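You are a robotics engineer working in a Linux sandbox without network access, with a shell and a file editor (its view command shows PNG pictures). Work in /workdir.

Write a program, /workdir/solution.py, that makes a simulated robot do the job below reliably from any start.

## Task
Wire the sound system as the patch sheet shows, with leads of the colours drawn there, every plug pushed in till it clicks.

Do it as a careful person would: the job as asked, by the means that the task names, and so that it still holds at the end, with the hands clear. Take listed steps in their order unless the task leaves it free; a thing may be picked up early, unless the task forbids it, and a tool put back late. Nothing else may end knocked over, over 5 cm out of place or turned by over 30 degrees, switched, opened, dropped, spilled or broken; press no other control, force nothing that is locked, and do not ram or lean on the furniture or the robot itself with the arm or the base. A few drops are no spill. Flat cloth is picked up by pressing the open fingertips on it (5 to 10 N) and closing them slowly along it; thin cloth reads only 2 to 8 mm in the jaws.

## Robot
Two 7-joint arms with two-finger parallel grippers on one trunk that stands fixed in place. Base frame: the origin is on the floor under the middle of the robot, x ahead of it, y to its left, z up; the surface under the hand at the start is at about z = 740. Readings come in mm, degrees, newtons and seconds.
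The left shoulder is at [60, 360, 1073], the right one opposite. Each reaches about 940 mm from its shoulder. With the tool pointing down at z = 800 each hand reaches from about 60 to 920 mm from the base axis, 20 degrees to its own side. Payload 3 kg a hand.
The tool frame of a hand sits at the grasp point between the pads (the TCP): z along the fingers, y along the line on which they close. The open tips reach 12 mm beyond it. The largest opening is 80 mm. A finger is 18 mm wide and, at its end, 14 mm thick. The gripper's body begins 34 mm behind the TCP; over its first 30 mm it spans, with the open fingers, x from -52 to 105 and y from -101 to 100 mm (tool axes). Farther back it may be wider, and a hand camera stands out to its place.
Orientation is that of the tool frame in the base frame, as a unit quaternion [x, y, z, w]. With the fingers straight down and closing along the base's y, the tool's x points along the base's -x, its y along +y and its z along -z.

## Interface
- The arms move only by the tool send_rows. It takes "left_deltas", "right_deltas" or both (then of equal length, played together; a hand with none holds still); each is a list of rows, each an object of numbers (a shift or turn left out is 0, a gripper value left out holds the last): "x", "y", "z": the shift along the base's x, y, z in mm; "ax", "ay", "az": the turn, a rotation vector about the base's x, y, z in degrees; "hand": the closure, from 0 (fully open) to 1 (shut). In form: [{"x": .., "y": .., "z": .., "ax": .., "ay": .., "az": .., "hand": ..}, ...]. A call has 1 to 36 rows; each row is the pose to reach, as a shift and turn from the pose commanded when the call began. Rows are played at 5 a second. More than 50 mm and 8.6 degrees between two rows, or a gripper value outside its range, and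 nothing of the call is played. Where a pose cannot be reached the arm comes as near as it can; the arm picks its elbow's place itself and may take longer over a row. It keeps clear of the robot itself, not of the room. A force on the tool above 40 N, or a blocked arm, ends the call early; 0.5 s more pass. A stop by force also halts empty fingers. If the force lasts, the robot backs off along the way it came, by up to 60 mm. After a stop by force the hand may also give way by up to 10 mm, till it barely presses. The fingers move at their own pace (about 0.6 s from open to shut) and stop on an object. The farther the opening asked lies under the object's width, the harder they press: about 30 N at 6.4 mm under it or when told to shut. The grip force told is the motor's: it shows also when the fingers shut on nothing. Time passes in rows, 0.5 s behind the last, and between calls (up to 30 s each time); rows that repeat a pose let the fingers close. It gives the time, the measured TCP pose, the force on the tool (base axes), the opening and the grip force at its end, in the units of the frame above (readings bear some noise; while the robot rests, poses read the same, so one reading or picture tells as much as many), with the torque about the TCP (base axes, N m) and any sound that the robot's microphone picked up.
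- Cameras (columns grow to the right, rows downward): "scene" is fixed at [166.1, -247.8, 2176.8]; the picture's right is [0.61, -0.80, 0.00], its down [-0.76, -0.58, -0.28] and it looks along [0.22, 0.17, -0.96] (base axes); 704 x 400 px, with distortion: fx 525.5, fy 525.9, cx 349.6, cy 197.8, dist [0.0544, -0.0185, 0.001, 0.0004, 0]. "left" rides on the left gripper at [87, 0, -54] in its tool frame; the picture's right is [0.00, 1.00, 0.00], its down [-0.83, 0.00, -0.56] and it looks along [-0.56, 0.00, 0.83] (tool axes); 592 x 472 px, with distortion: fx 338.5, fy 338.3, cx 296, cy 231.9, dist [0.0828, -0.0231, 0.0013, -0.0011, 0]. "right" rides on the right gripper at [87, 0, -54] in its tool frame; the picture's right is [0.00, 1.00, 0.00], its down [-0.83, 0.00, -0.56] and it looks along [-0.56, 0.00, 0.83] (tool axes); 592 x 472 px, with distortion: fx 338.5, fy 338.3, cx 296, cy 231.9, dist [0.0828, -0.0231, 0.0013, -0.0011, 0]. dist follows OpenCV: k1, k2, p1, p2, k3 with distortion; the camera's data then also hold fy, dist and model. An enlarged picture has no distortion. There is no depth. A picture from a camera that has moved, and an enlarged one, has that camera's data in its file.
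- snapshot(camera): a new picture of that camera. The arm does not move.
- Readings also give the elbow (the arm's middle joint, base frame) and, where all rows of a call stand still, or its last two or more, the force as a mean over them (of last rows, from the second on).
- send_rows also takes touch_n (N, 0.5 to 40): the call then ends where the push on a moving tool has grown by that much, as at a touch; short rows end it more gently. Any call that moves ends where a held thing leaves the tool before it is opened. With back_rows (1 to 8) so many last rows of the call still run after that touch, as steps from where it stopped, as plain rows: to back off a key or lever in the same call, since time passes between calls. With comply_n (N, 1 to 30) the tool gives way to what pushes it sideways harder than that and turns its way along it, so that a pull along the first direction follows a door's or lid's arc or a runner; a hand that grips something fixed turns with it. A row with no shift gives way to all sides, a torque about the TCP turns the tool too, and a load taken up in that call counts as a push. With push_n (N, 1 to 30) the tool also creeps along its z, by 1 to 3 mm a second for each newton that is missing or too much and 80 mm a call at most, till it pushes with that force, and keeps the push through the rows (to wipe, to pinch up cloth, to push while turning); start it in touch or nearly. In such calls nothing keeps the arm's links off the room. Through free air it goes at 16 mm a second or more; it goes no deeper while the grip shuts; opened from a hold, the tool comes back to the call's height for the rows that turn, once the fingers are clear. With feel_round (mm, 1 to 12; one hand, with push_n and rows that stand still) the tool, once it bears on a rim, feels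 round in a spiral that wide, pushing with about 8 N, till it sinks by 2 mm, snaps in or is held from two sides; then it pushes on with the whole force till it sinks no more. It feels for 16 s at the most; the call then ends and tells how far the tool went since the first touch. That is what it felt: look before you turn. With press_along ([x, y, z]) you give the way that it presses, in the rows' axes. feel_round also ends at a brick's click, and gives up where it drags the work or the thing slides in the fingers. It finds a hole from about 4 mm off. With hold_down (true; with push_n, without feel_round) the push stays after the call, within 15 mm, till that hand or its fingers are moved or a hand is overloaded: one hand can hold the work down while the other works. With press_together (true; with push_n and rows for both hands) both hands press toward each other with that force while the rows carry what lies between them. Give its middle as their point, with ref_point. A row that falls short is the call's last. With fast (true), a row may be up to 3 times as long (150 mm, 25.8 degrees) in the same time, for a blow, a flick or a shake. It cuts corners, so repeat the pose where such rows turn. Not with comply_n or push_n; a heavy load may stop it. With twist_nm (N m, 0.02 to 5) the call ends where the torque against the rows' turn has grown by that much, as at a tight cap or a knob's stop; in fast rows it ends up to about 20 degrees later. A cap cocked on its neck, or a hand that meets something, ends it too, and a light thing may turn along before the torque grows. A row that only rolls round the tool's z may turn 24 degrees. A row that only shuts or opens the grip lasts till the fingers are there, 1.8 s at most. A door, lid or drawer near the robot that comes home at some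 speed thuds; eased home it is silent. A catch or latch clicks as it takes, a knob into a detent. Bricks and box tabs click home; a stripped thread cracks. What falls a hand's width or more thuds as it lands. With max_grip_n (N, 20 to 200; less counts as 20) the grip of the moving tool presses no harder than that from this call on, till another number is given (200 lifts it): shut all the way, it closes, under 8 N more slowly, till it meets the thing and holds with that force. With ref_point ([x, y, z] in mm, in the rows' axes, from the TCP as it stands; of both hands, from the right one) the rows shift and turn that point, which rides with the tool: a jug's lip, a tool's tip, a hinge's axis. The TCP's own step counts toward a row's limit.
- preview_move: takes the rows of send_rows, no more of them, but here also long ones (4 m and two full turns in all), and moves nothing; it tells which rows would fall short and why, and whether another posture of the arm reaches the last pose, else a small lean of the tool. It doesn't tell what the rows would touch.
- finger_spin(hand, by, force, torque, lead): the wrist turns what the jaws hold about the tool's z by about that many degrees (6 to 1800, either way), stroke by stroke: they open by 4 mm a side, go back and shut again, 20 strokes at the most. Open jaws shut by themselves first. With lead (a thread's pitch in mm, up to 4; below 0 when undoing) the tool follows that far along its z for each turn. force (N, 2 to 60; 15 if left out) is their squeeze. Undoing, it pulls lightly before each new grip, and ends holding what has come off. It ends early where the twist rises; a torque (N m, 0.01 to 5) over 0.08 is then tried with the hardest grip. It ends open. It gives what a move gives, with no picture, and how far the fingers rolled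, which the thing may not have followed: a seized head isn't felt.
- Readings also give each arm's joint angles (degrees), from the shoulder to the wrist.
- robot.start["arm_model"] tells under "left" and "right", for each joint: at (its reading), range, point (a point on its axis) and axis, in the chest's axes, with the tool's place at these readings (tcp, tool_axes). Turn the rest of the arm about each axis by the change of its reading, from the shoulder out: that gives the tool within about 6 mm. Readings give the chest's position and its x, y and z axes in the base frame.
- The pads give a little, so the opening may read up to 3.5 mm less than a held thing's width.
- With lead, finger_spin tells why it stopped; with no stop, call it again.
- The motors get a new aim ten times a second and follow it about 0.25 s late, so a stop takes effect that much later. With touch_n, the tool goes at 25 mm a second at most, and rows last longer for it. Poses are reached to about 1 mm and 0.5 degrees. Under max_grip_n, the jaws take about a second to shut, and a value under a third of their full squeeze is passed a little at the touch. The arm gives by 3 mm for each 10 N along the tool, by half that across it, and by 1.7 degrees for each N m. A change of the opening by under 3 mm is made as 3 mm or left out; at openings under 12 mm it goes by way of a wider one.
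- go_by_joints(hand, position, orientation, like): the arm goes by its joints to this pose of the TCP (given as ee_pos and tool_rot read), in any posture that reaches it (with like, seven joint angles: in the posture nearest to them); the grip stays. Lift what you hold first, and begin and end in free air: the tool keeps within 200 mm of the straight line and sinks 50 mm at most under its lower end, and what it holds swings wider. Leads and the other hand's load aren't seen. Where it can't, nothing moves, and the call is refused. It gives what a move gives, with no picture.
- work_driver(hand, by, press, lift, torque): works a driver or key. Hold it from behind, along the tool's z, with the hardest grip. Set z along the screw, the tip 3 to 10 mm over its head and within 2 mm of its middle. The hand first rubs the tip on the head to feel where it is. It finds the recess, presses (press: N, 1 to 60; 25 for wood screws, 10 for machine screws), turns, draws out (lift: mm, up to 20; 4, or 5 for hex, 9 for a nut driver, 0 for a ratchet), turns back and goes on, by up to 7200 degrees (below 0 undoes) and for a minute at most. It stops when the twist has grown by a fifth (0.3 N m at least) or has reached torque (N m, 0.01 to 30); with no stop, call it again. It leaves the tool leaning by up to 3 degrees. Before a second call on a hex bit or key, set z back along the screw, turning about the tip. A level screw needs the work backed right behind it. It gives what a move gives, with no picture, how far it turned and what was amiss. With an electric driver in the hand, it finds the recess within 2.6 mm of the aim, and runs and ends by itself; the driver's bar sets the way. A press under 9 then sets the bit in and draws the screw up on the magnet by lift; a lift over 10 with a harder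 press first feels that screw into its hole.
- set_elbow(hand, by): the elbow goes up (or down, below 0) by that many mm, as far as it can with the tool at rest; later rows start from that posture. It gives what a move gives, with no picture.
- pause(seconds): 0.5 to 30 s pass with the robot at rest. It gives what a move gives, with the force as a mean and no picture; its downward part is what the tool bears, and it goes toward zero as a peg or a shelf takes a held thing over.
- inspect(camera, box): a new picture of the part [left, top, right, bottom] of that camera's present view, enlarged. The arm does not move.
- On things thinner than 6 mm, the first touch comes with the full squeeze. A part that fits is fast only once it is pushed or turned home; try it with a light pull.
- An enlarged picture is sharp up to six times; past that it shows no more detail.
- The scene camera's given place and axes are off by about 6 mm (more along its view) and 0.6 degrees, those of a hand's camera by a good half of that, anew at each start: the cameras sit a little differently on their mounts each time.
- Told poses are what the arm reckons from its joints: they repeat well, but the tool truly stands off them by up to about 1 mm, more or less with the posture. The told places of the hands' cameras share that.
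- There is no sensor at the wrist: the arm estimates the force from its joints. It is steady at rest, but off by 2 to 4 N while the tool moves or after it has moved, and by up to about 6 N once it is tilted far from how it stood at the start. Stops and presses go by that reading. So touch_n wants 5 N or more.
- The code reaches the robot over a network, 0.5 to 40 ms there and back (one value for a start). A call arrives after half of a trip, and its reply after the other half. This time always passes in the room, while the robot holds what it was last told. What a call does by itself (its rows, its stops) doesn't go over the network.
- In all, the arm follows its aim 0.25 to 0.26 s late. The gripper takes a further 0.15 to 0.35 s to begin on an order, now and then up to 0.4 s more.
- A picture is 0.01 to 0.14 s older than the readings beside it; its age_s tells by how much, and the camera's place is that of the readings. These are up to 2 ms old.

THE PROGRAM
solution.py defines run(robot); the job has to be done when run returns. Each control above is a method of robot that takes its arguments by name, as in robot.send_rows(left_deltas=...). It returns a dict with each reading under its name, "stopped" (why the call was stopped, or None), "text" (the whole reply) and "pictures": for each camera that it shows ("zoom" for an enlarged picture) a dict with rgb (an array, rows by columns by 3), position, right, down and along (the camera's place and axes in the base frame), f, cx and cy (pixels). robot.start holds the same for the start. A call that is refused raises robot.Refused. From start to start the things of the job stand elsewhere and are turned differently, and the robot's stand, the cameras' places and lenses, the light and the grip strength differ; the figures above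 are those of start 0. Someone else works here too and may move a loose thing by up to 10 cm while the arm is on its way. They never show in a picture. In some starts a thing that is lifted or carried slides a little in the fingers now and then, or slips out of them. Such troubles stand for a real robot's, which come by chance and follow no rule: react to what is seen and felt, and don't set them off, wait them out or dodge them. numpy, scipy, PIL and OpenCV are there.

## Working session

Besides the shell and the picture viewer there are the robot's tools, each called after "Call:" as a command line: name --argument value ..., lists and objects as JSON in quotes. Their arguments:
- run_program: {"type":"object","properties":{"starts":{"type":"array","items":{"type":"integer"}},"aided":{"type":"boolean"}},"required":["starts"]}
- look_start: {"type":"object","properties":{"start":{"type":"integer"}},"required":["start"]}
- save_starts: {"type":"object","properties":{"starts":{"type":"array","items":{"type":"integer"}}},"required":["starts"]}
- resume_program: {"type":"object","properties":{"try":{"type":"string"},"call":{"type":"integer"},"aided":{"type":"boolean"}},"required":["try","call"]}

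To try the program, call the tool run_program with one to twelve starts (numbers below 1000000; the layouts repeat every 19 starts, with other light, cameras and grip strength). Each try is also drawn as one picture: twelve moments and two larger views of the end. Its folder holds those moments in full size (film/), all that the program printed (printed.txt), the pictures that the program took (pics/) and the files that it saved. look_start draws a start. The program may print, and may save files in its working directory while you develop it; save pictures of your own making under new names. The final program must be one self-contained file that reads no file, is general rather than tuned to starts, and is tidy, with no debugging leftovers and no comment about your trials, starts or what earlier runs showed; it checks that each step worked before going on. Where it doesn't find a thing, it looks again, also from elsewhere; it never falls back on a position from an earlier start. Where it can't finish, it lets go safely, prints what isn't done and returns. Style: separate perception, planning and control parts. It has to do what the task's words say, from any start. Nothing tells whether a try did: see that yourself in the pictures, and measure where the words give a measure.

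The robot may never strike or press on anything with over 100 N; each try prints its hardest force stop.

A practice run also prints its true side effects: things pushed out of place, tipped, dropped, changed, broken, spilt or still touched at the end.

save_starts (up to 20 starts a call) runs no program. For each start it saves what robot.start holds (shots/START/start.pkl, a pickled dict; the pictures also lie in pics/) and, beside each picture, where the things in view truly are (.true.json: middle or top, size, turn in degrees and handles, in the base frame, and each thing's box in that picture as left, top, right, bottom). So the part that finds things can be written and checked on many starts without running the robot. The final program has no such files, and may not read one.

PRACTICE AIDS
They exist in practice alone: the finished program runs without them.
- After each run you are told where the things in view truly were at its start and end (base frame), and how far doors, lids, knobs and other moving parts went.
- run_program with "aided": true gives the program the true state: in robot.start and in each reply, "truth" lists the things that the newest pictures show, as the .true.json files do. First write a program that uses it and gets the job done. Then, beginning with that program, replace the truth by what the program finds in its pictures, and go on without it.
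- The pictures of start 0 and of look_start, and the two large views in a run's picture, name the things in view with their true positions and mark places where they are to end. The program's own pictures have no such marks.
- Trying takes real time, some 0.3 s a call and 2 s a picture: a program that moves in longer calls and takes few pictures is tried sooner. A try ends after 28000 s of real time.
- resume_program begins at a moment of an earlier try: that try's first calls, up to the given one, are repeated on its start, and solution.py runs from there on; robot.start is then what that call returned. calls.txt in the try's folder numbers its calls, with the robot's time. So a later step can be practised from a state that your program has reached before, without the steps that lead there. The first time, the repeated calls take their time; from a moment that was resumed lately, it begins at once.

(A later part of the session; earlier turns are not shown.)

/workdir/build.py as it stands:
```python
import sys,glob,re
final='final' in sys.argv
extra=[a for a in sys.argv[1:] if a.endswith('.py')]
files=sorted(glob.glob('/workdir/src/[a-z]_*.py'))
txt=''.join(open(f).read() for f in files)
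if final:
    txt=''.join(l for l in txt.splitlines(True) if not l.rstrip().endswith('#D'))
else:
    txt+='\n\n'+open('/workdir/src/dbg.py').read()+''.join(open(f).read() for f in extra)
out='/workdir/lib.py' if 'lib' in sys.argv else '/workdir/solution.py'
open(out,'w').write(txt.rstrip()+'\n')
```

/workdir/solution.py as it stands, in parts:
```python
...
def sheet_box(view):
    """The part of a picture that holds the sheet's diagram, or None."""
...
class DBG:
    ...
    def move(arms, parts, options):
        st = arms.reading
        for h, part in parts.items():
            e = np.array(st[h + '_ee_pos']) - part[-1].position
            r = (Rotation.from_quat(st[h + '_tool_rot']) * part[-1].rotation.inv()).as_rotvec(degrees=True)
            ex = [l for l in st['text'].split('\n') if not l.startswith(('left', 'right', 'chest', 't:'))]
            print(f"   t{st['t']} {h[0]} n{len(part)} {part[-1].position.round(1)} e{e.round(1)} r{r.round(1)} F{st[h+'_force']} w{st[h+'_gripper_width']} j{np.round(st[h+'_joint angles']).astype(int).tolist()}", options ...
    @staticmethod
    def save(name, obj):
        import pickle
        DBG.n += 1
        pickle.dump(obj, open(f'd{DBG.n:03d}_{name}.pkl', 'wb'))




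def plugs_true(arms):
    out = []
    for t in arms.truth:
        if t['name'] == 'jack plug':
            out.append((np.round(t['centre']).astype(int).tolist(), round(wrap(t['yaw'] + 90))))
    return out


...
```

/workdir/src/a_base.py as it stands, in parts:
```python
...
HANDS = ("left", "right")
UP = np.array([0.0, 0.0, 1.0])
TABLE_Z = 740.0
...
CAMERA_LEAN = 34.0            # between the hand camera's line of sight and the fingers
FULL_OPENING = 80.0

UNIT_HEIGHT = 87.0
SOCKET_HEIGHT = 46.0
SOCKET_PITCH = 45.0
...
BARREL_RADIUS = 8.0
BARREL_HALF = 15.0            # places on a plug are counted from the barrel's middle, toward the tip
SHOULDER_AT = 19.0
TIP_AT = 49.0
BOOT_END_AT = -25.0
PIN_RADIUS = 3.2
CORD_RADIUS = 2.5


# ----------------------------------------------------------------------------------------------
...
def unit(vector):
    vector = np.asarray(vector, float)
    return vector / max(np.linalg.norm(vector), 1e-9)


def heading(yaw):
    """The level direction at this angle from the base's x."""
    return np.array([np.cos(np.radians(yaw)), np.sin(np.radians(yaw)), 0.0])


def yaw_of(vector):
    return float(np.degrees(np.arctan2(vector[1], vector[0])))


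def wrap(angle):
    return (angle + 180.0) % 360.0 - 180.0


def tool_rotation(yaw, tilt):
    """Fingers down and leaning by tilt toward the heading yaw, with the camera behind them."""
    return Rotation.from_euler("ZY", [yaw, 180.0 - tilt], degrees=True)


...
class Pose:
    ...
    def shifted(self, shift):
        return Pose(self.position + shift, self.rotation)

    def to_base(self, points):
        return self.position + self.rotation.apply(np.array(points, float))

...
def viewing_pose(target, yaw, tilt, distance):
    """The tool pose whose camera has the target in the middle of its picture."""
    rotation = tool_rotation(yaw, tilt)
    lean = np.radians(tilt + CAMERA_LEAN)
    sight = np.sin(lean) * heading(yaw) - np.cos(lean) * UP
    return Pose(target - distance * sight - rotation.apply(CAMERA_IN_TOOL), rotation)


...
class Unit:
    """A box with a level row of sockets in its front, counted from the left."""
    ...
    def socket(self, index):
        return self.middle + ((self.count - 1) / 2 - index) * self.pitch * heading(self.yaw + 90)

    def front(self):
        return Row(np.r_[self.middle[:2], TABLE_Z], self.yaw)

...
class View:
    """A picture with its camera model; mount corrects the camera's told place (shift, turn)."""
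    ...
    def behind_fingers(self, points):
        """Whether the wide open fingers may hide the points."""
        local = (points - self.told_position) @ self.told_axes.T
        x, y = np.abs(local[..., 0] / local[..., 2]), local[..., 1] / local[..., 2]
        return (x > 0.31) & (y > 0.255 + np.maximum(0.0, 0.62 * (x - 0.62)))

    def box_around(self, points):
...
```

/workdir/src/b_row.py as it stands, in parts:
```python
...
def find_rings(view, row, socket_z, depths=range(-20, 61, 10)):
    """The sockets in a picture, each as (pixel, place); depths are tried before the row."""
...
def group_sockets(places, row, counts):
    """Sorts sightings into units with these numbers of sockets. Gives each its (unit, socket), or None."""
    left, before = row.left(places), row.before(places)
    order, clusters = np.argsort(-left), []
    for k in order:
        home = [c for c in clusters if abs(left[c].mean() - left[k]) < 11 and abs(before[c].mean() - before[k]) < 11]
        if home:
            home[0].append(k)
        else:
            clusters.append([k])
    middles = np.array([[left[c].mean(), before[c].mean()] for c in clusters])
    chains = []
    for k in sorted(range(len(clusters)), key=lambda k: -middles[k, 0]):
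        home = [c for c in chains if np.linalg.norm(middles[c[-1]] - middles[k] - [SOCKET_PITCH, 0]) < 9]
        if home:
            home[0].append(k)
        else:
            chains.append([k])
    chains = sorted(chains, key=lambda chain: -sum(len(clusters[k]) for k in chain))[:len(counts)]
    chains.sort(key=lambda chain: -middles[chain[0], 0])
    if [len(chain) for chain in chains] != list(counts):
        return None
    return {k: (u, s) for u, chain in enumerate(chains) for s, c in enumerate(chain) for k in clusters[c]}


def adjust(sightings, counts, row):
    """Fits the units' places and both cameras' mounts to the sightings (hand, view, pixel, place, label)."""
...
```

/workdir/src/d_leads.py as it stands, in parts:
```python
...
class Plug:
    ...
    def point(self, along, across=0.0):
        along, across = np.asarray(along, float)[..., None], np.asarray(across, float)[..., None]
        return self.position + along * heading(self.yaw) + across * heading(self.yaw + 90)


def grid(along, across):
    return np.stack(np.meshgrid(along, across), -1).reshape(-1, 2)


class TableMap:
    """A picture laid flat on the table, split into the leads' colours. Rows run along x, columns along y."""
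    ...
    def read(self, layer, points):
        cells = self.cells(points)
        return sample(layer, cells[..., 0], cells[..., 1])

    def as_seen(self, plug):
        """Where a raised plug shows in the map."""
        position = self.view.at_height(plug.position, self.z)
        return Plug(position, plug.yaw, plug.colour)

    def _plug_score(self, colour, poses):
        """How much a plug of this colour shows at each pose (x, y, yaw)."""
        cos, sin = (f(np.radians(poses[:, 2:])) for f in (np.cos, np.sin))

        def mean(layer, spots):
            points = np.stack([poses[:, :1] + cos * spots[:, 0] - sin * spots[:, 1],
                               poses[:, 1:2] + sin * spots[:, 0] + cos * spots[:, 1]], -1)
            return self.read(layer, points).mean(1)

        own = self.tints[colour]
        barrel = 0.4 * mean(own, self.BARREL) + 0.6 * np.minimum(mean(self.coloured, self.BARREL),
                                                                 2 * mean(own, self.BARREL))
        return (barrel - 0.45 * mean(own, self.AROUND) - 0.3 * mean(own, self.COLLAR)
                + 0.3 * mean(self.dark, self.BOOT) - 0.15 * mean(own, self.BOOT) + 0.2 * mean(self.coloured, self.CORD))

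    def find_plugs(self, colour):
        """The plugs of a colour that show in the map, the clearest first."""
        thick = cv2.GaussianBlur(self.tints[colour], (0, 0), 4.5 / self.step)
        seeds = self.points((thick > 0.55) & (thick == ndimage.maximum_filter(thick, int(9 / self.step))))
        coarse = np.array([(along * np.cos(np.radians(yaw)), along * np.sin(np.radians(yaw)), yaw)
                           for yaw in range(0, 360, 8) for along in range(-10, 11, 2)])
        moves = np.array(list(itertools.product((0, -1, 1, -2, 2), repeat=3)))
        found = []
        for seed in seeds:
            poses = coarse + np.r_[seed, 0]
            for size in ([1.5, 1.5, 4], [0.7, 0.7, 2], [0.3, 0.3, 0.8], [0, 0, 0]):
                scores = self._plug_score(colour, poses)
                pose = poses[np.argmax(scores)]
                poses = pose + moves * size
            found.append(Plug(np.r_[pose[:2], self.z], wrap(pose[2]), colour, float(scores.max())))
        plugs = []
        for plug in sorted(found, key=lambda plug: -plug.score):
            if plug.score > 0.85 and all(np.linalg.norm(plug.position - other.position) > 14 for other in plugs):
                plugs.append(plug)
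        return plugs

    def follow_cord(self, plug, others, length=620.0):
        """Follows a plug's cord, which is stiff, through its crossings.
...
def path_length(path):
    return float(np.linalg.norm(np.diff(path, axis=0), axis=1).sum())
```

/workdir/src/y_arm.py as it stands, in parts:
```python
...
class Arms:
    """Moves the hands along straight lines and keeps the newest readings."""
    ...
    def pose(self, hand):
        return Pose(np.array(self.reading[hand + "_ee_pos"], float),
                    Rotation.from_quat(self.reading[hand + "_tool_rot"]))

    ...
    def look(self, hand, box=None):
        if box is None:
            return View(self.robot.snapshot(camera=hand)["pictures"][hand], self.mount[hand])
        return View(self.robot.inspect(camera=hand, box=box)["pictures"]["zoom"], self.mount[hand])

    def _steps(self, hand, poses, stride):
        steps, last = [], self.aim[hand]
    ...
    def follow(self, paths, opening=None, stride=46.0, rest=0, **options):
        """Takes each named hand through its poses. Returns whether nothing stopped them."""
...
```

```bash
cd /workdir && python3 - <<'EOF'
import re
a=open('src/a_base.py').read()
a=a.replace("CORD_RADIUS = 2.5\n","CORD_RADIUS = 2.5\nCORD_LENGTH = 418.0\n")
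a=a.replace('''        local = (points - self.told_position) @ self.told_axes.T
        x, y = np.abs(local[..., 0] / local[..., 2]), local[..., 1] / local[..., 2]
        return (x > 0.31) & (y > 0.255 + np.maximum(0.0, 0.62 * (x - 0.62)))
''','''        local = (points - self.position) @ self.told_axes.T
        shift = (self.position - self.told_position) @ self.told_axes.T
        x, y = ((local[..., k] / local[..., 2] * (FINGER_DEPTH - shift[2]) + shift[k]) / FINGER_DEPTH for k in (0, 1))
        return (np.abs(x) > 0.31) & (y > 0.255 + np.maximum(0.0, 0.62 * (np.abs(x) - 0.62)))
''')
a=a.replace("FULL_OPENING = 80.0\n","FINGER_DEPTH = 100.0          # how far the fingertips are before that camera\nFULL_OPENING = 80.0\n")
open('src/a_base.py','w').write(a)

b=open('src/b_row.py').read()
b=b.replace("abs(left[c].mean() - left[k]) < 11 and abs(before[c].mean() - before[k]) < 11","abs(left[c].mean() - left[k]) < 16 and abs(before[c].mean() - before[k]) < 24")
b=b.replace("home = [c for c in chains if np.linalg.norm(middles[c[-1]] - middles[k] - [SOCKET_PITCH, 0]) < 9]","home = [c for c in chains if np.all(np.abs(middles[c[-1]] - middles[k] - [SOCKET_PITCH, 0]) < [10, 22])]")
b=b.rstrip()+'''


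def refit_unit(box, places, free):
    """The unit moved onto the sockets seen at these places, and which of its free sockets they are."""
    places = np.reshape(places, (-1, 3))
    best = 0.0, box, {}
    for place, index, turn in itertools.product(places, free, np.arange(-24.0, 24.1, 1.5)):
        moved = Unit(box.middle, box.yaw + turn, box.count, box.pitch)
        moved.middle = box.middle + place - moved.socket(index)
        gaps = np.linalg.norm(places[:, None] - [moved.socket(k) for k in free], axis=2)
        matches = {k: places[np.argmin(gaps[:, n])] for n, k in enumerate(free) if gaps[:, n].min() < 2.5}
        shift = np.linalg.norm(moved.middle - box.middle)
        score = len(matches) - min(shift / 30, 0.7) - shift / 1000 - abs(turn) / 200
        if score > best[0] and shift < (115 if len(matches) == len(free) > 1 else 25):
            best = score, moved, matches
    _, moved, matches = best
    if len(matches) > 1:
        order = sorted(matches)
        lever = (order[-1] - order[0]) * box.pitch
        seen_yaw = yaw_of(matches[order[0]] - matches[order[-1]]) - 90
        if abs(seen_yaw - box.yaw) > np.degrees(0.6 / lever):
            moved.yaw = seen_yaw
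    if matches:
        moved.middle = moved.middle + np.mean([place - moved.socket(k) for k, place in matches.items()], 0)
    return moved, set(matches)


'''
open('src/b_row.py','w').write(b)

d=open('src/d_leads.py').read()
d=d.replace("if plug.score > 0.85 and","if plug.score > 1.1 and")
d=d.replace('''def grid(along, across):''','''def seated_plug(box, index, colour):
    return Plug(box.socket(index) - SHOULDER_AT * heading(box.yaw), box.yaw, colour)


def grid(along, across):''')
d=d.rstrip()+'''


def turning(path):
    """By how much a path turns to the left in all."""
    steps = np.diff(path, axis=0)
    angles = np.unwrap(np.arctan2(steps[:, 1], steps[:, 0]))
    return float(np.degrees(angles[-1] - angles[0]))


@dataclass(eq=False)
class Lead:
    """Two plugs and the cord from the first to the second."""
    plugs: tuple
    path: np.ndarray
    cost: float

    def reversed(self):
        return Lead(self.plugs[::-1], self.path[::-1], self.cost)


def trace_leads(table, ends):
    """The likeliest cord between every two of the plugs, where there is one."""
    leads = {}
    for end in ends:
        arrivals, _ = table.follow_cord(end, [other for other in ends if other is not end])
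        for other, routes in arrivals.items():
            for cost, path in routes:
                cost += 2.0 * np.log1p(((path_length(path) - CORD_LENGTH) / 14.0) ** 2)
                key = frozenset((end, other))
                if key not in leads or cost < leads[key].cost:
                    leads[key] = Lead((end, other), path, cost)
    return leads


def pair_up(ends, leads, price, lost=25.0):
    """Splits the plugs into leads at the least cost; price(lead) adds what else is known. Gives (cost, leads)."""
    if len(ends) < 2:
        return lost * len(ends), []
    cost, found = pair_up(ends[1:], leads, price, lost)
    options = [(cost + lost, found)]
    for other in ends[1:]:
        lead = leads.get(frozenset((ends[0], other)))
        if lead:
            cost, found = pair_up([end for end in ends[1:] if end is not other], leads, price, lost)
            options.append((cost + lead.cost + price(lead), [lead] + found))
    return min(options, key=lambda option: option[0])


'''
open('src/d_leads.py','w').write(d)
EOF
cat > src/e_plan.py <<'EOF'
# ----------------------------------------------------------------------------------------------
# Planning
# ----------------------------------------------------------------------------------------------

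BARREL_GRIP_Z = TABLE_Z + 14.5
CORD_GRIP_Z = TABLE_Z + 12.5
CORD_OPENING = 14.0
FINGER_THICKNESS = 14.0
STEERING_LENGTH = 100.0       # a cord held this near its boot still carries the plug


@dataclass
class Grasp:
    """Where the hand takes hold; along is that place on the plug."""
    position: np.ndarray
    yaw: float
    tilt: float
    opening: float
    along: float = 0.0

    def pose(self):
        return Pose(self.position, tool_rotation(self.yaw, self.tilt))


class Reach:
    """Which poses the arms reach with ease."""

    def __init__(self, start):
        chest, axes = np.array(start["chest position"]), np.array(start["chest axes"])
        self.shoulders = {hand: chest + np.array(start["arm_model"][hand]["point"][1]) @ axes for hand in HANDS}

    def strain(self, hand, *poses):
        """0 in the middle of the arm's range and 1 at its end, for the worst of the poses."""
        strains = []
        for pose in poses:
            axis = pose.rotation.apply(UP)
            arm = pose.position - 207.0 * axis - self.shoulders[hand]
            stretch = np.linalg.norm(arm - 88.0 * unit(arm - (arm @ axis) * axis))
            twist = wrap(yaw_of(-pose.rotation.apply([1.0, 0, 0])) - yaw_of(arm) - 20.0)
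            strains += [abs(stretch - 465.0) / 235.0, abs(twist) / 125.0]
        return max(strains)

    def best_hand(self, *poses):
        return min(HANDS, key=lambda hand: self.strain(hand, *poses))

    def reaches(self, *poses):
        return self.strain(self.best_hand(*poses), *poses) < 1.0


def hand_underside(opening):
    """Points on the lower faces of the gripper's body, its camera and its fingers, in the tool frame."""
    inner = opening / 2
    faces = [(-30, 30, 0, 50, -34), (-22, 22, 50, 102, -34), (-52, -25, 0, 16, -44), (70, 105, 0, 22, -43),
             (-9, 9, inner, inner + FINGER_THICKNESS, 12), (-11, 11, inner, inner + 26, -15)]
    points = np.concatenate([np.insert(grid(np.linspace(x0, x1, 7), np.r_[np.arange(y0, y1, 5.0), y1]), 2, z, axis=1)
                             for x0, x1, y0, y1, z in faces])
    return np.r_[points, points * [1, -1, 1]]


def meets_units(grasp, units, plugged):
    """Whether the hand, come down from above, would meet a unit or a plug that is in."""
    points = grasp.pose().to_base(hand_underside(grasp.opening))
    for number, box in enumerate(units):
        left, before, height = box.front().left(points), box.front().before(points), points[:, 2] - box.middle[2]
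        if np.any((before < 4) & (np.abs(left) < box.half_width() + 4) & (points[:, 2] < TABLE_Z + UNIT_HEIGHT + 3)):
            return True
        for index in (index for owner, index in plugged if owner == number):
            aside = np.abs(left - box.front().left(box.socket(index)))
            for length, half_width, top in ((35.5, 10, 9), (46, 6, 3), (62, 5, -8)):
                if np.any((before < length) & (aside < half_width) & (height < top)):
                    return True
    return False


def local(points, origin, yaw):
    """Level points as (along, across) from a place and heading."""
    offsets = np.asarray(points)[..., :2] - origin[:2]
    return offsets @ heading(yaw)[:2], offsets @ heading(yaw + 90)[:2]


class Surroundings:
    """What lies round one plug and may be in the way of the fingers."""

    def __init__(self, table, plug, path, others, units, plugged):
        self.table, self.plug, self.path, self.units, self.plugged = table, plug, path, units, plugged
        points = table.points(table.coloured > 0.5)
        along, across = local(points, plug.position, plug.yaw)
        own_colour = table.read(table.tints[plug.colour], points[:, None])[:, 0] > 0.3
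        own = (np.abs(along + 4) < 27) & (np.abs(across) < 11.5) & own_colour
        own |= (along > 0) & (along < TIP_AT) & (np.abs(across) < PIN_RADIUS + 2)
        own |= own_colour & (cKDTree(resampled(path, 1.0)).query(points)[0] < 5.5)
        bare = grid(np.r_[BOOT_END_AT:-BARREL_HALF, BARREL_HALF:TIP_AT], np.arange(-3.0, 3.1))
        self.points = np.concatenate([points[~own]] + [other.point(*bare.T)[:, :2] for other in others])

    def count(self, origin, yaw, back, ahead, half_width):
        """The area of what lies in a box on the table."""
        along, across = local(self.points, origin, yaw)
        return np.count_nonzero((along > back) & (along < ahead) & (np.abs(across) < half_width)) * self.table.step ** 2

    def under_fingers(self, grasp):
        return self.count(grasp.position, grasp.yaw, -12, 13, grasp.opening / 2 + FINGER_THICKNESS + 3)

    def barrel_grasps(self):
        """The grasps of the barrel that clear the units, as (area in the way, grasp), the best first."""
        plug, options = self.plug, []
        over_pin = self.count(plug.position, plug.yaw, BARREL_HALF, TIP_AT + 2, 9)
        for along, tilt, skew, opening in itertools.product((-2, -5, -8, 2), (12, 16), (0, -6, 6, -12, 12), (28, 23)):
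            grasp = Grasp(np.r_[plug.point(along)[:2], BARREL_GRIP_Z], plug.yaw + skew, tilt, opening, along)
            if opening > 20 + 0.45 * abs(skew):
                area = over_pin + self.under_fingers(grasp)
                options.append((area + abs(along + 2) / 3 + (tilt - 12) / 2 + abs(skew) / 3 + (28 - opening) / 3,
                                area, grasp))
        for _, area, grasp in sorted(options, key=lambda option: option[0]):
            if not meets_units(grasp, self.units, self.plugged):
                yield area, grasp

    def cord_grasps(self):
        """The grasps of the cord with nothing else under the fingers, as (length from the boot, grasp)."""
        path = resampled(self.path, 4.0)
        for k in range(3, len(path) - 4):
            yaw = yaw_of(path[k - 3] - path[k + 3])
            spot = self.table.centred(self.plug.colour, path[k], yaw)
            for facing in (0, 180) if spot is not None else ():
                grasp = Grasp(np.r_[spot, CORD_GRIP_Z], wrap(yaw + facing), 4.0, CORD_OPENING)
                if self.under_fingers(grasp) < 6 and not meets_units(grasp, self.units, self.plugged):
                    yield 4.0 * k, grasp

    def fetch_plan(self, row, reach, rng):
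        """A grasp of the cord and the place to take it to, so that the plug comes to lie free. None if there is none."""
        grasps = [(length, grasp) for length, grasp in self.cord_grasps() if reach.reaches(grasp.pose())]
        grasps.sort(key=lambda item: item[0] + 0.2 * abs(wrap(item[1].yaw - row.yaw)) + rng.uniform(0, 12))
        obstacles = cKDTree(np.r_[self.points, [[-1e4, 0]]])
        for length, grasp in grasps[:12]:
            options = []
            for back, left, turn in itertools.product((-30, 0, 30, 60, 90), range(-100, 101, 20), range(-75, 76, 15)):
                position = grasp.position + left * heading(row.yaw + 90) - back * heading(row.yaw)
                goal = Grasp(position, grasp.yaw + turn, grasp.tilt, grasp.opening)
                if np.hypot(back, left) + abs(turn) > 25:
                    options.append((self._fetch_cost(grasp, goal, length, row, obstacles) + rng.uniform(0, 1), goal))
            for _, goal in sorted(options, key=lambda option: option[0])[:60]:
                if reach.reaches(grasp.pose(), goal.pose()) and not meets_units(goal, self.units, self.plugged):
                    return grasp, goal
        return None

    def _fetch_cost(self, grasp, goal, length, row, obstacles):
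        """How badly the plug and its cord would lie after the move, and how much the fingers would sweep along."""
        leg = resampled(self.path, 10.0)[:int(length / 10)]
        points = np.r_[self.plug.point(np.linspace(TIP_AT, -BARREL_HALF, 5))[:, :2], leg]
        along, across = local(points, grasp.position, grasp.yaw)
        moved = goal.position[:2] + np.outer(along, heading(goal.yaw)[:2]) + np.outer(across, heading(goal.yaw + 90)[:2])
        if length > STEERING_LENGTH:
            drawn = (goal.position - grasp.position) @ unit(np.r_[points[-1] - points[0], 0])
            trailing = points - drawn * heading(self.plug.yaw)[:2]
            share = np.linspace(0.15, 0.8, len(points))[:, None]
            moved = share * moved + (1 - share) * trailing
        room = obstacles.query(moved)[0]
        swept = obstacles.query(np.linspace(grasp.position[:2], goal.position[:2], 6)[1:])[0]
        skew = abs(wrap(yaw_of(moved[0] - moved[4]) - row.yaw))
        return (np.maximum(0, [24, 28, 42, 46, 42] - room[:5]).sum() + 0.3 * np.maximum(0, 30 - room[5:]).mean()
                + 0.8 * np.maximum(0, 24 - swept).sum() + 0.5 * max(0, skew - 25) + 0.02 * abs(goal.yaw - grasp.yaw)
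                + 2.0 * max(0, 40 - row.before(moved[0])) + 1.0 * max(0, row.before(moved[3]) - 210)
                + 3.0 * max(0, row.before(goal.position) - 320) + 0.04 * np.linalg.norm(goal.position - grasp.position))


def resampled(path, spacing):
    lengths = np.r_[0, np.cumsum(np.linalg.norm(np.diff(path, axis=0), axis=1))]
    return np.stack([np.interp(np.arange(0, lengths[-1] + 1e-6, spacing), lengths, column) for column in path.T], -1)


def next_plug(leads, links, places, plugged, row):
    """Which lead to begin with, by which plug and in which socket, so that few plugs end up under a cord.

    Gives the lead, with that plug first, and the socket.
    """
    def shade(plug, label):
        return max(0.0, 1 - abs(row.left(plug.position) - row.left(places[label])) / 45)

    loose = [plug for lead in leads for plug in lead.plugs]
    options = []
    for lead, link, first in itertools.product(leads, links, (0, 1)):
        lead = lead if turning(lead.path) > 0 else lead.reversed()
        lead, (near, far) = (lead.reversed(), link.ends[::-1]) if first else (lead, link.ends)
        plug, partner = lead.plugs
        cost = 2 * shade(partner, near) + sum(shade(partner, label) for label in plugged)
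        cost += sum(shade(other, label) for other in loose if other not in lead.plugs for label in link.ends)
        cost += 0.5 * max((shade(plug, label) for label in plugged), default=0.0)
        cost += (np.linalg.norm(plug.position - places[near]) + np.linalg.norm(partner.position - places[far])) / 400
        options.append((cost, lead, near))
    return min(options, key=lambda option: option[0])[1:]


EOF
python3 - <<'EOF'
d=open('/workdir/src/d_leads.py').read()
d=d.replace('''    def _plug_score(self''','''    def centred(self, colour, point, yaw):
        """The middle of the single cord that runs by a point at this heading, or None."""
        across = np.arange(-9.0, 9.1, 0.5)
        patch = point + across[:, None, None] * heading(yaw + 90)[:2] + np.arange(-6.0, 7, 3)[:, None] * heading(yaw)[:2]
        profile = self.read(self.tints[colour], patch).mean(1)
        if profile.max() < 0.5 or 0.5 * profile.sum() / profile.max() > 4 * CORD_RADIUS - 1.5:
            return None
        return point + (profile @ across) / profile.sum() * heading(yaw + 90)[:2]

    def _plug_score(self''')
open('/workdir/src/d_leads.py','w').write(d)
y=open('/workdir/src/y_arm.py').read()
y=y.rstrip()+'''

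    def press(self, hand, way, force, **options):
        """Presses along a direction till the hand gets no farther. Returns whether something clicked."""
        self.move(hand, rest=3, push_n=force, press_along=[float(v) for v in way], **options)
        return self.clicked()

    def clicked(self):
        return any(word in str(self.reading.get("heard")) for word in ("snap", "click"))

    def come_down(self, hand, pose, opening=None):
        """Lowers the hand to a pose, gently at the end. Returns how far above it the hand stopped."""
        if self.move(hand, pose.shifted(42 * UP), opening=opening):
            self.move(hand, pose, opening=opening, stride=5.0, touch_n=9.0)
        return self.pose(hand).position[2] - pose.position[2]

    def grip(self, hand):
        self.move(hand, opening=0.0)
        return self.opening(hand)

    def rise(self, hand, z, opening=None):
        """Opens the fingers as far as asked and goes straight up."""
        if opening is not None:
            self.move(hand, opening=opening)
        here = self.aim[hand]
        self.move(hand, here.shifted(max(z - here.position[2], 0.0) * UP))


'''
open('/workdir/src/y_arm.py','w').write(y)
EOF
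cat > src/z_job.py <<'EOF'
# ----------------------------------------------------------------------------------------------
# Control: the job
# ----------------------------------------------------------------------------------------------

CLEAR_Z = TABLE_Z + UNIT_HEIGHT + 45.0
CARRY_Z = TABLE_Z + SOCKET_HEIGHT + 36.0
PIN_LENGTH = TIP_AT - SHOULDER_AT


class Job:
    """Wires the units, one plug at a time, and decides each step from a new look."""
    STEPS_PER_COLOUR = 30
    SOCKET_VIEWS = (((170, 0, 10, 260), (-330, 0, 10, 260)),        # left of the middle, yaw, tilt, distance
                    ((170, -35, 20, 200), (-300, 35, 20, 200)),
                    ((170, 30, -5, 220), (-300, -30, -5, 220)),
                    ((-60, -15, 10, 240), (-440, 15, 5, 200)),
                    ((300, -15, 5, 200), (-80, 15, 10, 240)))

    def __init__(self, robot):
        self.arms = Arms(robot)
        self.reach = Reach(robot.start)
        self.rng = np.random.default_rng(0)
        self.row = self.sheet = self.units = None
        self.plugged = {}         # (unit, socket): colour
        self.last_seen = {}       # colour: loose plugs
        self.located = None       # the socket that was measured since the last push
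        self.working = None       # the hand that is out over the table

    # Looking

    def rest_pose(self, hand):
        side = 1.0 if hand == "left" else -1.0
        return Pose(self.reach.shoulders[hand] + [400.0, 150.0 * side, 0.0], tool_rotation(0.0, 0.0))

    def take_turn(self, hand):
        """Sends the other hand out of the way."""
        for other in HANDS:
            if other != hand and self.working in (other, None):
                self.arms.rise(other, CLEAR_Z + 60)
                self.arms.move(other, self.rest_pose(other), opening=FULL_OPENING)
        self.working = hand

    def look_from(self, pose, hand=None):
        if hand is None:
            easy = self.working and self.reach.strain(self.working, pose) < 0.9
            hand = self.working if easy else self.reach.best_hand(pose)
        self.take_turn(hand)
        self.arms.move(hand, pose, opening=FULL_OPENING, rest=1)
        if self.arms.opening(hand) < FULL_OPENING - 3:
            self.arms.move(hand, opening=FULL_OPENING)
        return self.arms.look(hand)

    def look_with_both(self, poses):
        self.take_turn(None) if self.working else None
        self.arms.follow({hand: [pose] for hand, pose in zip(HANDS, poses)}, opening=FULL_OPENING, rest=1)
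        return [self.arms.look(hand) for hand in HANDS]

    def socket_place(self, label):
        return self.units[label[0]].socket(label[1])

    def find_row(self):
        for ahead, left in ((560, 80), (620, 180), (520, -20)):
            self.row = find_row(self.look_with_both(
                [viewing_pose(np.array([ahead, left + side, TABLE_Z]), 0, -22, 430) for side in (210, -210)]))
            if self.row:
                return True
        return False

    def read_sheet(self):
        for left, tilt, distance in ((-110, 25, 470), (-20, 20, 500), (-190, 28, 450), (-110, 15, 520)):
            view = self.look_from(viewing_pose(self.row.point(left, -200, 150), self.row.yaw, tilt, distance))
            box = sheet_box(view)
            readings = [read_sheet(view), box and read_sheet(self.arms.look(self.working, box))]
            print('sheet', box, readings)  #D
            self.sheet = readings[1] or readings[0]
            if self.sheet:
                return True
        return False

    def find_sockets(self):
        """Finds every socket and, from the same pictures, how the cameras sit on the hands."""
        sightings = []
        for shift in (0, 50, -50):
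            for places in self.SOCKET_VIEWS:
                views = self.look_with_both([
                    viewing_pose(self.row.point(left + shift, 0, SOCKET_HEIGHT), self.row.yaw + yaw, tilt, distance)
                    for left, yaw, tilt, distance in places])
                sightings += [(hand, view, *ring) for hand, view in zip(HANDS, views)
                              for ring in find_rings(view, self.row, TABLE_Z + SOCKET_HEIGHT)]
            labels = sightings and group_sockets(np.array([s[3] for s in sightings]), self.row, self.sheet.counts)
            if labels:
                mounts, units, misfit = adjust([sightings[k] + (label,) for k, label in labels.items()],
                                               self.sheet.counts, self.row)
                print('adjust', len(sightings), len(labels), misfit, mounts, *units, sep='\n  ')  #D
                if misfit < 1.0:
                    self.arms.mount, self.units = mounts, units
                    widest = max(units, key=lambda box: box.count)
                    self.row = widest.front()
                    return True
        return False

    def locate(self, label, hand):
        """Measures a free socket anew, since the units are loose. Returns whether it was seen."""
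        number, index = label
        for yaw, tilt, distance, before in ((0, 8, 215, 0), (25, 8, 215, 0), (-25, 8, 215, 0), (0, 0, 330, 50)):
            box = self.units[number]
            view = self.look_from(viewing_pose(box.socket(index) - before * heading(box.yaw), box.yaw + yaw, tilt,
                                               distance), hand)
            depths = range(-20, 121, 10) if before else range(-20, 21, 10)
            places = [place for _, place in find_rings(view, box.front(), box.middle[2], depths)]
            free = [k for k in range(box.count) if (number, k) not in self.plugged]
            moved, seen = refit_unit(box, places, free)
            print('locate', label, sorted(seen), (moved.socket(index) - box.socket(index)).round(1), round(moved.yaw, 1))  #D
            if seen:
                self.units[number] = moved
            if index in seen:
                self.located = label, hand
                return True
        return False

    def scan(self, colour, links, begun):
        """Finds the loose leads of a colour; begun is the socket that holds one end of a lead, if any.

        Gives the leads, that one first and with its loose plug first.
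        """
        wanted = 2 * len(links) - bool(begun)
        before = self.last_seen.get(colour, [])
        marks = [self.row.left(plug.position) for plug in before] + [
            self.row.left(self.socket_place(end)) for link in links for end in link.ends if not before or end == begun]
        middle, best = (min(marks) + max(marks)) / 2, None
        for shift, back in ((0, 150), (None, 190), (-200, 170), (200, 170)):
            if shift is None:
                shift = np.mean([self.row.left(plug.position) - middle for plug in best[2]] or [0.0])
            target = self.row.point(middle + shift, back)
            view = self.look_from(viewing_pose(target, self.row.yaw, -25, 420))
            table = TableMap(view, self.sheet.hues, self.units, self.row.point(middle + shift, 220), (480, 800), 1.0)
            seated = {label: table.as_seen(seated_plug(self.units[label[0]], label[1], colour))
                      for label, tint in self.plugged.items() if tint == colour}
            loose = [plug for plug in table.find_plugs(colour)
                     if all(np.linalg.norm(plug.position - other.position) > 16 for other in seated.values())][:wanted]
            anchor = seated.get(begun)
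            ends = ([anchor] if anchor else []) + loose

            def price(lead):
                """A lead that hasn't been touched tends to lie where it lay."""
                if anchor is None or anchor in lead.plugs or not before:
                    return 0.0
                return sum(min(min(np.linalg.norm(plug.position - old.position) for old in before) / 20, 1.5)
                           for plug in lead.plugs)

            traced = trace_leads(table, ends)
            cost, leads = pair_up(ends, traced, price)
            cost += 25.0 * (wanted - len(loose))
            DBG.scan(self, view, colour, begun, ends, traced, leads, cost)  #D
            if best is None or cost < best[0]:
                best = cost, leads, loose, anchor
            if len(leads) == len(links):
                break
        _, leads, loose, anchor = best
        self.last_seen[colour] = loose
        if anchor:
            return [lead.reversed() if lead.plugs[0] is anchor else lead for lead in leads if anchor in lead.plugs]
        return leads

    def survey_plug(self, lead, hand):
        """A nearer look at the lead's first plug and what lies round it. None if it isn't there any more."""
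        plug = lead.plugs[0]
        target = plug.position - 45 * heading(self.row.yaw)
        view = self.look_from(viewing_pose(target, self.row.yaw, -22, 300), hand)
        table = TableMap(view, self.sheet.hues, self.units, target - 40 * heading(self.row.yaw), (400, 440), 0.7)
        plugs = [found for colour in range(len(self.sheet.hues)) for found in table.find_plugs(colour)]
        same = [found for found in plugs if found.colour == plug.colour
                and np.linalg.norm(found.position - plug.position) < 14 and abs(wrap(found.yaw - plug.yaw)) < 25]
        DBG.close(self, view, lead, same)  #D
        if not same:
            return None
        return Surroundings(table, same[0], lead.path, [p for p in plugs if p is not same[0]], self.units, self.plugged)

    # Handling

    def take(self, hand, grasp, widths):
        """Goes down, closes the fingers and tells whether they hold something of such a width."""
        self.take_turn(hand)
        pose = grasp.pose()
        self.arms.move(hand, pose.shifted((CLEAR_Z - pose.position[2]) * UP), opening=grasp.opening, rest=1)
        if self.arms.come_down(hand, pose, grasp.opening) < 3.5 and widths[0] < self.arms.grip(hand) < widths[1]:
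            return True
        self.arms.rise(hand, CLEAR_Z, grasp.opening)
        return False

    def put_down(self, hand, grasp):
        self.arms.come_down(hand, grasp.pose().shifted(UP))
        self.arms.rise(hand, CLEAR_Z, grasp.opening)

    def fetch(self, near):
        """Draws a plug that can't be taken where it lies into the open, by its cord."""
        plan = near.fetch_plan(self.row, self.reach, self.rng)
        print('FETCH', plan)  #D
        if plan is None:
            return False
        grasp, goal = plan
        hand = self.reach.best_hand(grasp.pose(), goal.pose())
        if self.take(hand, grasp, (1.5, 7.5)):
            lift = 9 * UP
            self.arms.move(hand, grasp.pose().shifted(lift), goal.pose().shifted(lift), stride=5.0, touch_n=10.0)
            self.arms.move(hand, self.arms.aim[hand].shifted(-0.7 * lift), stride=5.0, touch_n=6.0)
            self.arms.rise(hand, CLEAR_Z, grasp.opening + 4)
        return True

    def holds_barrel(self, hand):
        return 11.0 < self.arms.opening(hand) < 18.5

    def home_pose(self, label, grasp):
        """Where the hand is once the plug that it holds is home."""
        box = self.units[label[0]]
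        height = grasp.position[2] - TABLE_Z - BARREL_RADIUS
        position = box.socket(label[1]) - (SHOULDER_AT - grasp.along) * heading(box.yaw) + height * UP
        return Pose(position, tool_rotation(box.yaw, grasp.tilt))

    def carry(self, hand, grasp, home):
        """Lifts the plug over the others and brings it before its socket. Returns whether it is still held."""
        way = heading(self.row.yaw)
        back = max(TIP_AT + 26 - self.row.before(grasp.position), 0.0)
        lifted = grasp.pose().shifted((CARRY_Z - grasp.position[2]) * UP - back * way)
        above = home.shifted((CARRY_Z - home.position[2]) * UP - (PIN_LENGTH + 22) * way)
        ready = home.shifted(-(PIN_LENGTH + 5) * unit(-home.rotation.apply([1.0, 0, 0]) * [1, 1, 0]))
        return (self.arms.move(hand, grasp.pose().shifted(6 * UP - min(back, 6) * way), lifted, above, stride=30.0)
                and self.holds_barrel(hand) and self.arms.move(hand, ready, stride=15.0, rest=1)
                and self.holds_barrel(hand))

    def push_home(self, hand, home, way):
        """Feels for the hole and pushes till the plug clicks. Tells whether it did, and whether the pin is in."""
        for radius in (4.0, 9.0):
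            if self.arms.press(hand, way, 25.0, feel_round=radius):
                return True, True
            if not self.holds_barrel(hand):
                break
            if (home.position - self.arms.pose(hand).position) @ way < PIN_LENGTH - 9:
                return self.arms.press(hand, way, 30.0), True
            self.arms.move(hand, home.shifted(-(PIN_LENGTH + 5) * way), stride=10.0)
        return False, False

    def plug_in(self, hand, grasp, label, colour):
        if not self.take(hand, grasp, (11.0, 18.5)):
            return
        grasp.position = np.r_[grasp.position[:2], self.arms.pose(hand).position[2]]
        home, way = self.home_pose(label, grasp), heading(self.units[label[0]].yaw)
        clicked = inside = False
        if self.carry(hand, grasp, home):
            DBG.held(self, hand, grasp, label)  #D
            self.located = None
            clicked, inside = self.push_home(hand, home, way)
            print('PUSH', label, clicked, inside, (self.arms.pose(hand).position - home.position).round(1))  #D
        if inside:
            self.plugged[label] = colour
            self.arms.move(hand, opening=25.0)
            self.arms.move(hand, self.arms.aim[hand].shifted(25 * UP - 3 * way))
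        elif self.holds_barrel(hand):
            self.arms.move(hand, self.arms.aim[hand].shifted(-15 * way))
            self.arms.rise(hand, CARRY_Z)
            grasp.position = grasp.position - max(110 - self.row.before(grasp.position), 0.0) * way
            self.arms.move(hand, grasp.pose().shifted((CARRY_Z - grasp.position[2]) * UP), stride=30.0)
            self.put_down(hand, grasp)
        self.arms.rise(hand, CLEAR_Z)

    # The order of the work

    def open_links(self, colour):
        return [link for link in self.sheet.links
                if link.colour == colour and not all(end in self.plugged for end in link.ends)]

    def step(self, colour, patience):
        """Looks at the leads of a colour and takes the next plug a step nearer to its socket."""
        links = self.open_links(colour)
        begun = [(end, other) for link in links for end, other in (link.ends, link.ends[::-1]) if end in self.plugged]
        leads = self.scan(colour, links, begun[0][0] if begun else None)
        if not leads:
            return
        if begun:
            lead, label = leads[0], begun[0][1]
        else:
            places = {end: self.socket_place(end) for link in self.sheet.links for end in link.ends}
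            lead, label = next_plug(leads, links, places, self.plugged, self.row)
        plug = lead.plugs[0]
        guess = Grasp(np.r_[plug.position[:2], BARREL_GRIP_Z], plug.yaw, 12.0, 0.0)
        hand = self.reach.best_hand(guess.pose(), self.home_pose(label, guess))
        print('STEP', colour, label, hand, plug.position.round(), round(plug.yaw), round(self.reach.strain(hand, guess.pose(), self.home_pose(label, guess)), 2))  #D
        if self.located != (label, hand) and not self.locate(label, hand):
            return
        near = self.survey_plug(lead, hand)
        if near is None:
            return
        area, grasp = next(((area, grasp) for area, grasp in near.barrel_grasps()
                            if self.reach.strain(hand, grasp.pose()) < 1.05), (np.inf, None))
        print('GRASP', area, grasp)  #D
        if area > patience and self.fetch(near):
            return
        if grasp:
            self.plug_in(hand, grasp, label, colour)

    def span(self, colour):
        return max(np.linalg.norm(np.subtract(*map(self.socket_place, link.ends)))
                   for link in self.sheet.links if link.colour == colour)

    def run(self):
        """Gives a list of what isn't done."""
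        if not self.find_row():
            return ["the units were not found; nothing is wired"]
        if not self.read_sheet():
            return ["the patch sheet could not be read; nothing is wired"]
        if not self.find_sockets():
            return ["the sockets were not found; nothing is wired"]
        for colour in sorted(range(len(self.sheet.hues)), key=self.span):
            tries = 0
            for _ in range(self.STEPS_PER_COLOUR):
                if not self.open_links(colour):
                    break
                count = len(self.plugged)
                self.step(colour, 8.0 + 40.0 * max(tries - 3, 0))
                tries = tries + 1 if len(self.plugged) == count else 0
                if tries > 7: DBG.end(self); return ['gave up']  #D
        DBG.end(self)  #D
        return [f"socket {index + 1} of unit {number + 1} has no plug" for link in self.sheet.links
                for number, index in link.ends if (number, index) not in self.plugged]

    def stand_clear(self):
        for hand in HANDS:
            self.arms.rise(hand, CLEAR_Z + 60, max(self.arms.opening(hand), 25.0))
        self.arms.follow({hand: [self.rest_pose(hand)] for hand in HANDS}, opening=FULL_OPENING)


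def run(robot):
    job = Job(robot)
    try:
        undone = job.run()
    except robot.Refused as refusal:
        undone = [f"the robot refused a call: {refusal}"]
    job.stand_clear()
    print("Not done: " + "; ".join(undone) if undone else "All leads are wired.")
    DBG.finish()  #D
EOF
cat > src/dbg.py <<'EOF'
import builtins, pickle, time
_LOG = open('log.txt', 'w') if __name__ != 'lib' else None
def print(*a, **k):
    if _LOG is None: return builtins.print(*a, **k)
    builtins.print(*a, **k, file=_LOG); _LOG.flush()
    if a and isinstance(a[0], str) and a[0].startswith(('Not done', 'All leads', 'SUMMARY')): builtins.print(*a, **k)
np.set_printoptions(precision=2, suppress=True, linewidth=200)


class DBG:
    n = 0
    t0 = time.time()
    @staticmethod
    def move(arms, parts, options):
        st = arms.reading
        for h, part in parts.items():
            e = np.array(st[h + '_ee_pos']) - part[-1].position
            r = (Rotation.from_quat(st[h + '_tool_rot']) * part[-1].rotation.inv()).as_rotvec(degrees=True)
            ex = [l for l in st['text'].split('\n') if not l.startswith(('left', 'right', 'chest', 't:'))]
            print(f"   t{st['t']} {h[0]} n{len(part)} {part[-1].position.round(1)} e{e.round(1)} r{r.round(1)} F{st[h+'_force']} w{st[h+'_gripper_width']} j{np.round(st[h+'_joint angles']).astype(int).tolist()}", {k: v for k, v in options.items() if k != 'press_along'} or '', [x[:100] for x in ex] or '')
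    @staticmethod
    def save(name, obj):
        DBG.n += 1
        pickle.dump(obj, open(f'd{DBG.n:03d}_{name}.pkl', 'wb'))
        return DBG.n
    @staticmethod
    def state(job, view):
        return dict(picture=view.picture, mount=job.arms.mount[job.working], mounts=job.arms.mount, hand=job.working, plugged=dict(job.plugged), hues=job.sheet.hues,
                    units=[(u.middle, u.yaw, u.count, u.pitch) for u in job.units], row=(job.row.origin, job.row.yaw), t=job.arms.reading['t'],
                    truth=getattr(job.arms, 'truth', None), last_seen={c: [(p.position, p.yaw) for p in l] for c, l in job.last_seen.items()})
    @staticmethod
    def scan(job, view, colour, begun, ends, traced, leads, cost):
        n = DBG.save('scan', dict(DBG.state(job, view), colour=colour, begun=begun, ends=[(p.position, p.yaw, p.score) for p in ends],
                              leads=[([ends.index(p) for p in l.plugs], l.path, l.cost) for l in leads]))
        print('SCAN', n, colour, begun, [(*p.position[:2].round().astype(int).tolist(), round(p.yaw), round(p.score, 2)) for p in ends],
              {tuple(ends.index(p) for p in l.plugs): (round(float(l.cost), 1), round(path_length(l.path))) for l in traced.values()},
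              '->', [[ends.index(p) for p in l.plugs] for l in leads], round(cost, 1))
    @staticmethod
    def close(job, view, lead, same):
        p = lead.plugs[0]
        n = DBG.save('close', dict(DBG.state(job, view), colour=p.colour, plug=(p.position, p.yaw), path=lead.path))
        print('CLOSE', n, [((q.position - p.position)[:2].round(1), round(q.yaw - p.yaw, 1), round(q.score, 2)) for q in same])
    @staticmethod
    def held(job, hand, grasp, label):
        view = job.arms.look(hand)
        pose = job.arms.pose(hand)
        n = DBG.save('held', dict(DBG.state(job, view), label=label, grasp=(grasp.position, grasp.yaw, grasp.tilt, grasp.opening, grasp.along), pose=(pose.position, pose.rotation.as_quat())))
        T = [t for t in (job.arms.truth or []) if t['name'] == 'jack plug']
        if T:
            u = job.units[label[0]]
            want = pose.position + (12 - grasp.along) * heading(u.yaw) - (grasp.position[2] - TABLE_Z - 8) * UP
            t = min(T, key=lambda t: np.linalg.norm(t['centre'] - want))
            print('HELD', n, (t['centre'] - want).round(1), {k: v for k, v in t.items() if k not in ('centre', 'name', 'box')})
    @staticmethod
    def end(job):
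        for left in (120, -200):
            view = job.look_from(viewing_pose(job.row.point(left, 100), job.row.yaw, -20, 380))
            DBG.save('end', DBG.state(job, view))
    @staticmethod
    def finish():
        L = open('log.txt').read()
        print('SUMMARY', {k: L.count(k) for k in ('STEP', 'SCAN', 'FETCH', 'PUSH', 'snap', 'stopped in')}, 'real', round(time.time() - DBG.t0))
EOF
python3 - <<'EOF'
y=open('/workdir/src/y_arm.py').read()
y=y.replace('''        if box is None:
            return View(self.robot.snapshot(camera=hand)["pictures"][hand], self.mount[hand])
''','''        if box is None:
            reply = self.robot.snapshot(camera=hand)
            self.truth = reply.get("truth")  #D
            return View(reply["pictures"][hand], self.mount[hand])
''')
open('/workdir/src/y_arm.py','w').write(y)
z=open('/workdir/src/z_job.py').read()
z=z.replace('''        self.take_turn(None) if self.working else None
''','''        self.working = None
''')
open('/workdir/src/z_job.py','w').write(z)
EOF
python3 build.py && python3 build.py lib && python3 -c "import lib" && wc -l solution.py
```

```text
1410 solution.py
```

Call:
run_program --starts '[0,5]' --aided true

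```text
start 0: the program ran to its end; ended at 643 s after 388 calls; force stops 3, the hardest at 40 N; side effects: none; picture: runs/008_start0/film.png
truly, at the start (base frame, mm): jack lead middle [399.0, 239.0, 745.0]; jack plug middle [544.0, 281.0, 748.0], turned -86.0 degrees; jack plug middle [530.0, 215.0, 748.0], turned -82.0 degrees; jack lead middle [378.0, 160.0, 745.0]; jack plug middle [510.0, 167.0, 748.0], turned -104.0 degrees; jack plug middle [517.0, 103.0, 748.0], turned -102.0 degrees; jack lead middle [444.0, -84.0, 743.0]; jack plug middle [554.0, 11.0, 748.0], turned -61.0 degrees; jack plug middle [580.0, -52.0, 748.0], turned -64.0 degrees; jack lead middle [419.0, -157.0, 746.0]; jack plug middle [553.0, -115.0, 748.0], turned -88.0 degrees; jack plug middle [562.0, -182.0, 748.0], turned -87.0 degrees; jack lead middle [350.0, -220.0, 745.0]; jack plug middle [492.0, -235.0, 748.0], turned -106.0 degrees; jack plug middle [469.0, -298.0, 748.0], turned -111.0 degrees; jack lead middle [428.0, -460.0, 743.0]
truly, at the end (base frame, mm): jack lead middle [499.0, 189.0, 764.0]; jack plug middle [634.0, 250.0, 786.0], turned -90.0 degrees; jack plug middle [634.0, 128.0, 786.0], turned -90.0 degrees; jack lead middle [499.0, 146.0, 765.0]; jack plug middle [634.0, 205.0, 786.0], turned -90.0 degrees; jack plug middle [634.0, 83.0, 786.0], turned -90.0 degrees; jack lead middle [462.0, -138.0, 763.0]; jack plug middle [254.0, -126.0, 732.0], turned -82.0 degrees; jack plug middle [633.0, -219.0, 786.0], turned -90.0 degrees; jack lead middle [531.0, -87.0, 767.0]; jack plug middle [613.0, 37.0, 784.0], turned -90.0 degrees; jack plug middle [634.0, -174.0, 786.0], turned -90.0 degrees; jack lead middle [536.0, -212.0,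 776.0]; jack plug middle [634.0, -52.0, 786.0], turned -90.0 degrees; jack plug middle [634.0, -390.0, 787.0], turned -90.0 degrees; jack lead middle [535.0, -267.0, 771.0]
All leads are wired.
SUMMARY {'STEP': 22, 'SCAN': 26, 'FETCH': 10, 'PUSH': 12, 'snap': 10, 'stopped in': 23} real 1206

start 5: the program ran to its end; ended at 323 s after 214 calls; force stops 0; side effects: none; picture: runs/008_start5/film.png
truly, at the start (base frame, mm): jack lead middle [391.0, 347.0, 743.0]; jack plug middle [508.0, 427.0, 748.0], turned -69.0 degrees; jack plug middle [532.0, 364.0, 748.0], turned -69.0 degrees; jack lead middle [439.0, 210.0, 743.0]; jack plug middle [551.0, 298.0, 748.0], turned -66.0 degrees; jack plug middle [578.0, 236.0, 748.0], turned -65.0 degrees; jack lead middle [414.0, 61.0, 747.0]; jack plug middle [532.0, 137.0, 748.0], turned 131.0 degrees; jack plug middle [539.0, 82.0, 750.0], turned 89.0 degrees; jack lead middle [433.0, -5.0, 743.0]; jack plug middle [570.0, 34.0, 748.0], turned -86.0 degrees; jack plug middle [573.0, -35.0, 748.0], turned -93.0 degrees; jack lead middle [364.0, -130.0, 743.0]; jack plug middle [495.0, -86.0, 748.0], turned -85.0 degrees; jack plug middle [508.0, -156.0, 748.0], turned -89.0 degrees; jack lead middle [345.0, -244.0, 743.0]
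truly, at the end (base frame, mm): jack lead middle [500.0, 307.0, 766.0]; jack plug middle [634.0, 359.0, 786.0], turned -90.0 degrees; jack plug middle [634.0, 233.0, 786.0], turned -90.0 degrees; jack lead middle [501.0, 324.0, 764.0]; jack plug middle [634.0, 404.0, 786.0], turned -90.0 degrees; jack plug middle [634.0, 278.0, 786.0], turned -90.0 degrees; jack lead middle [355.0, 166.0, 745.0]; jack plug middle [482.0, 173.0, 748.0], turned 102.0 degrees; jack plug middle [483.0, 107.0, 750.0], turned 59.0 degrees; jack lead middle [506.0, 82.0, 765.0]; jack plug middle [634.0, 188.0, 786.0], turned -90.0 degrees; jack plug middle [634.0, -24.0, 786.0], turned -90.0 degrees; jack lead middle [364.0, -130.0, 743.0]; jack plug middle [495.0, -86.0, 748.0], turned -85.0 degrees; jack plug middle [508.0, -156.0, 748.0], turned -89.0 degrees; jack lead middle [345.0, -244.0, 743.0]
Not done: gave up
SUMMARY {'STEP': 7, 'SCAN': 37, 'FETCH': 1, 'PUSH': 6, 'snap': 6, 'stopped in': 6} real 606
```

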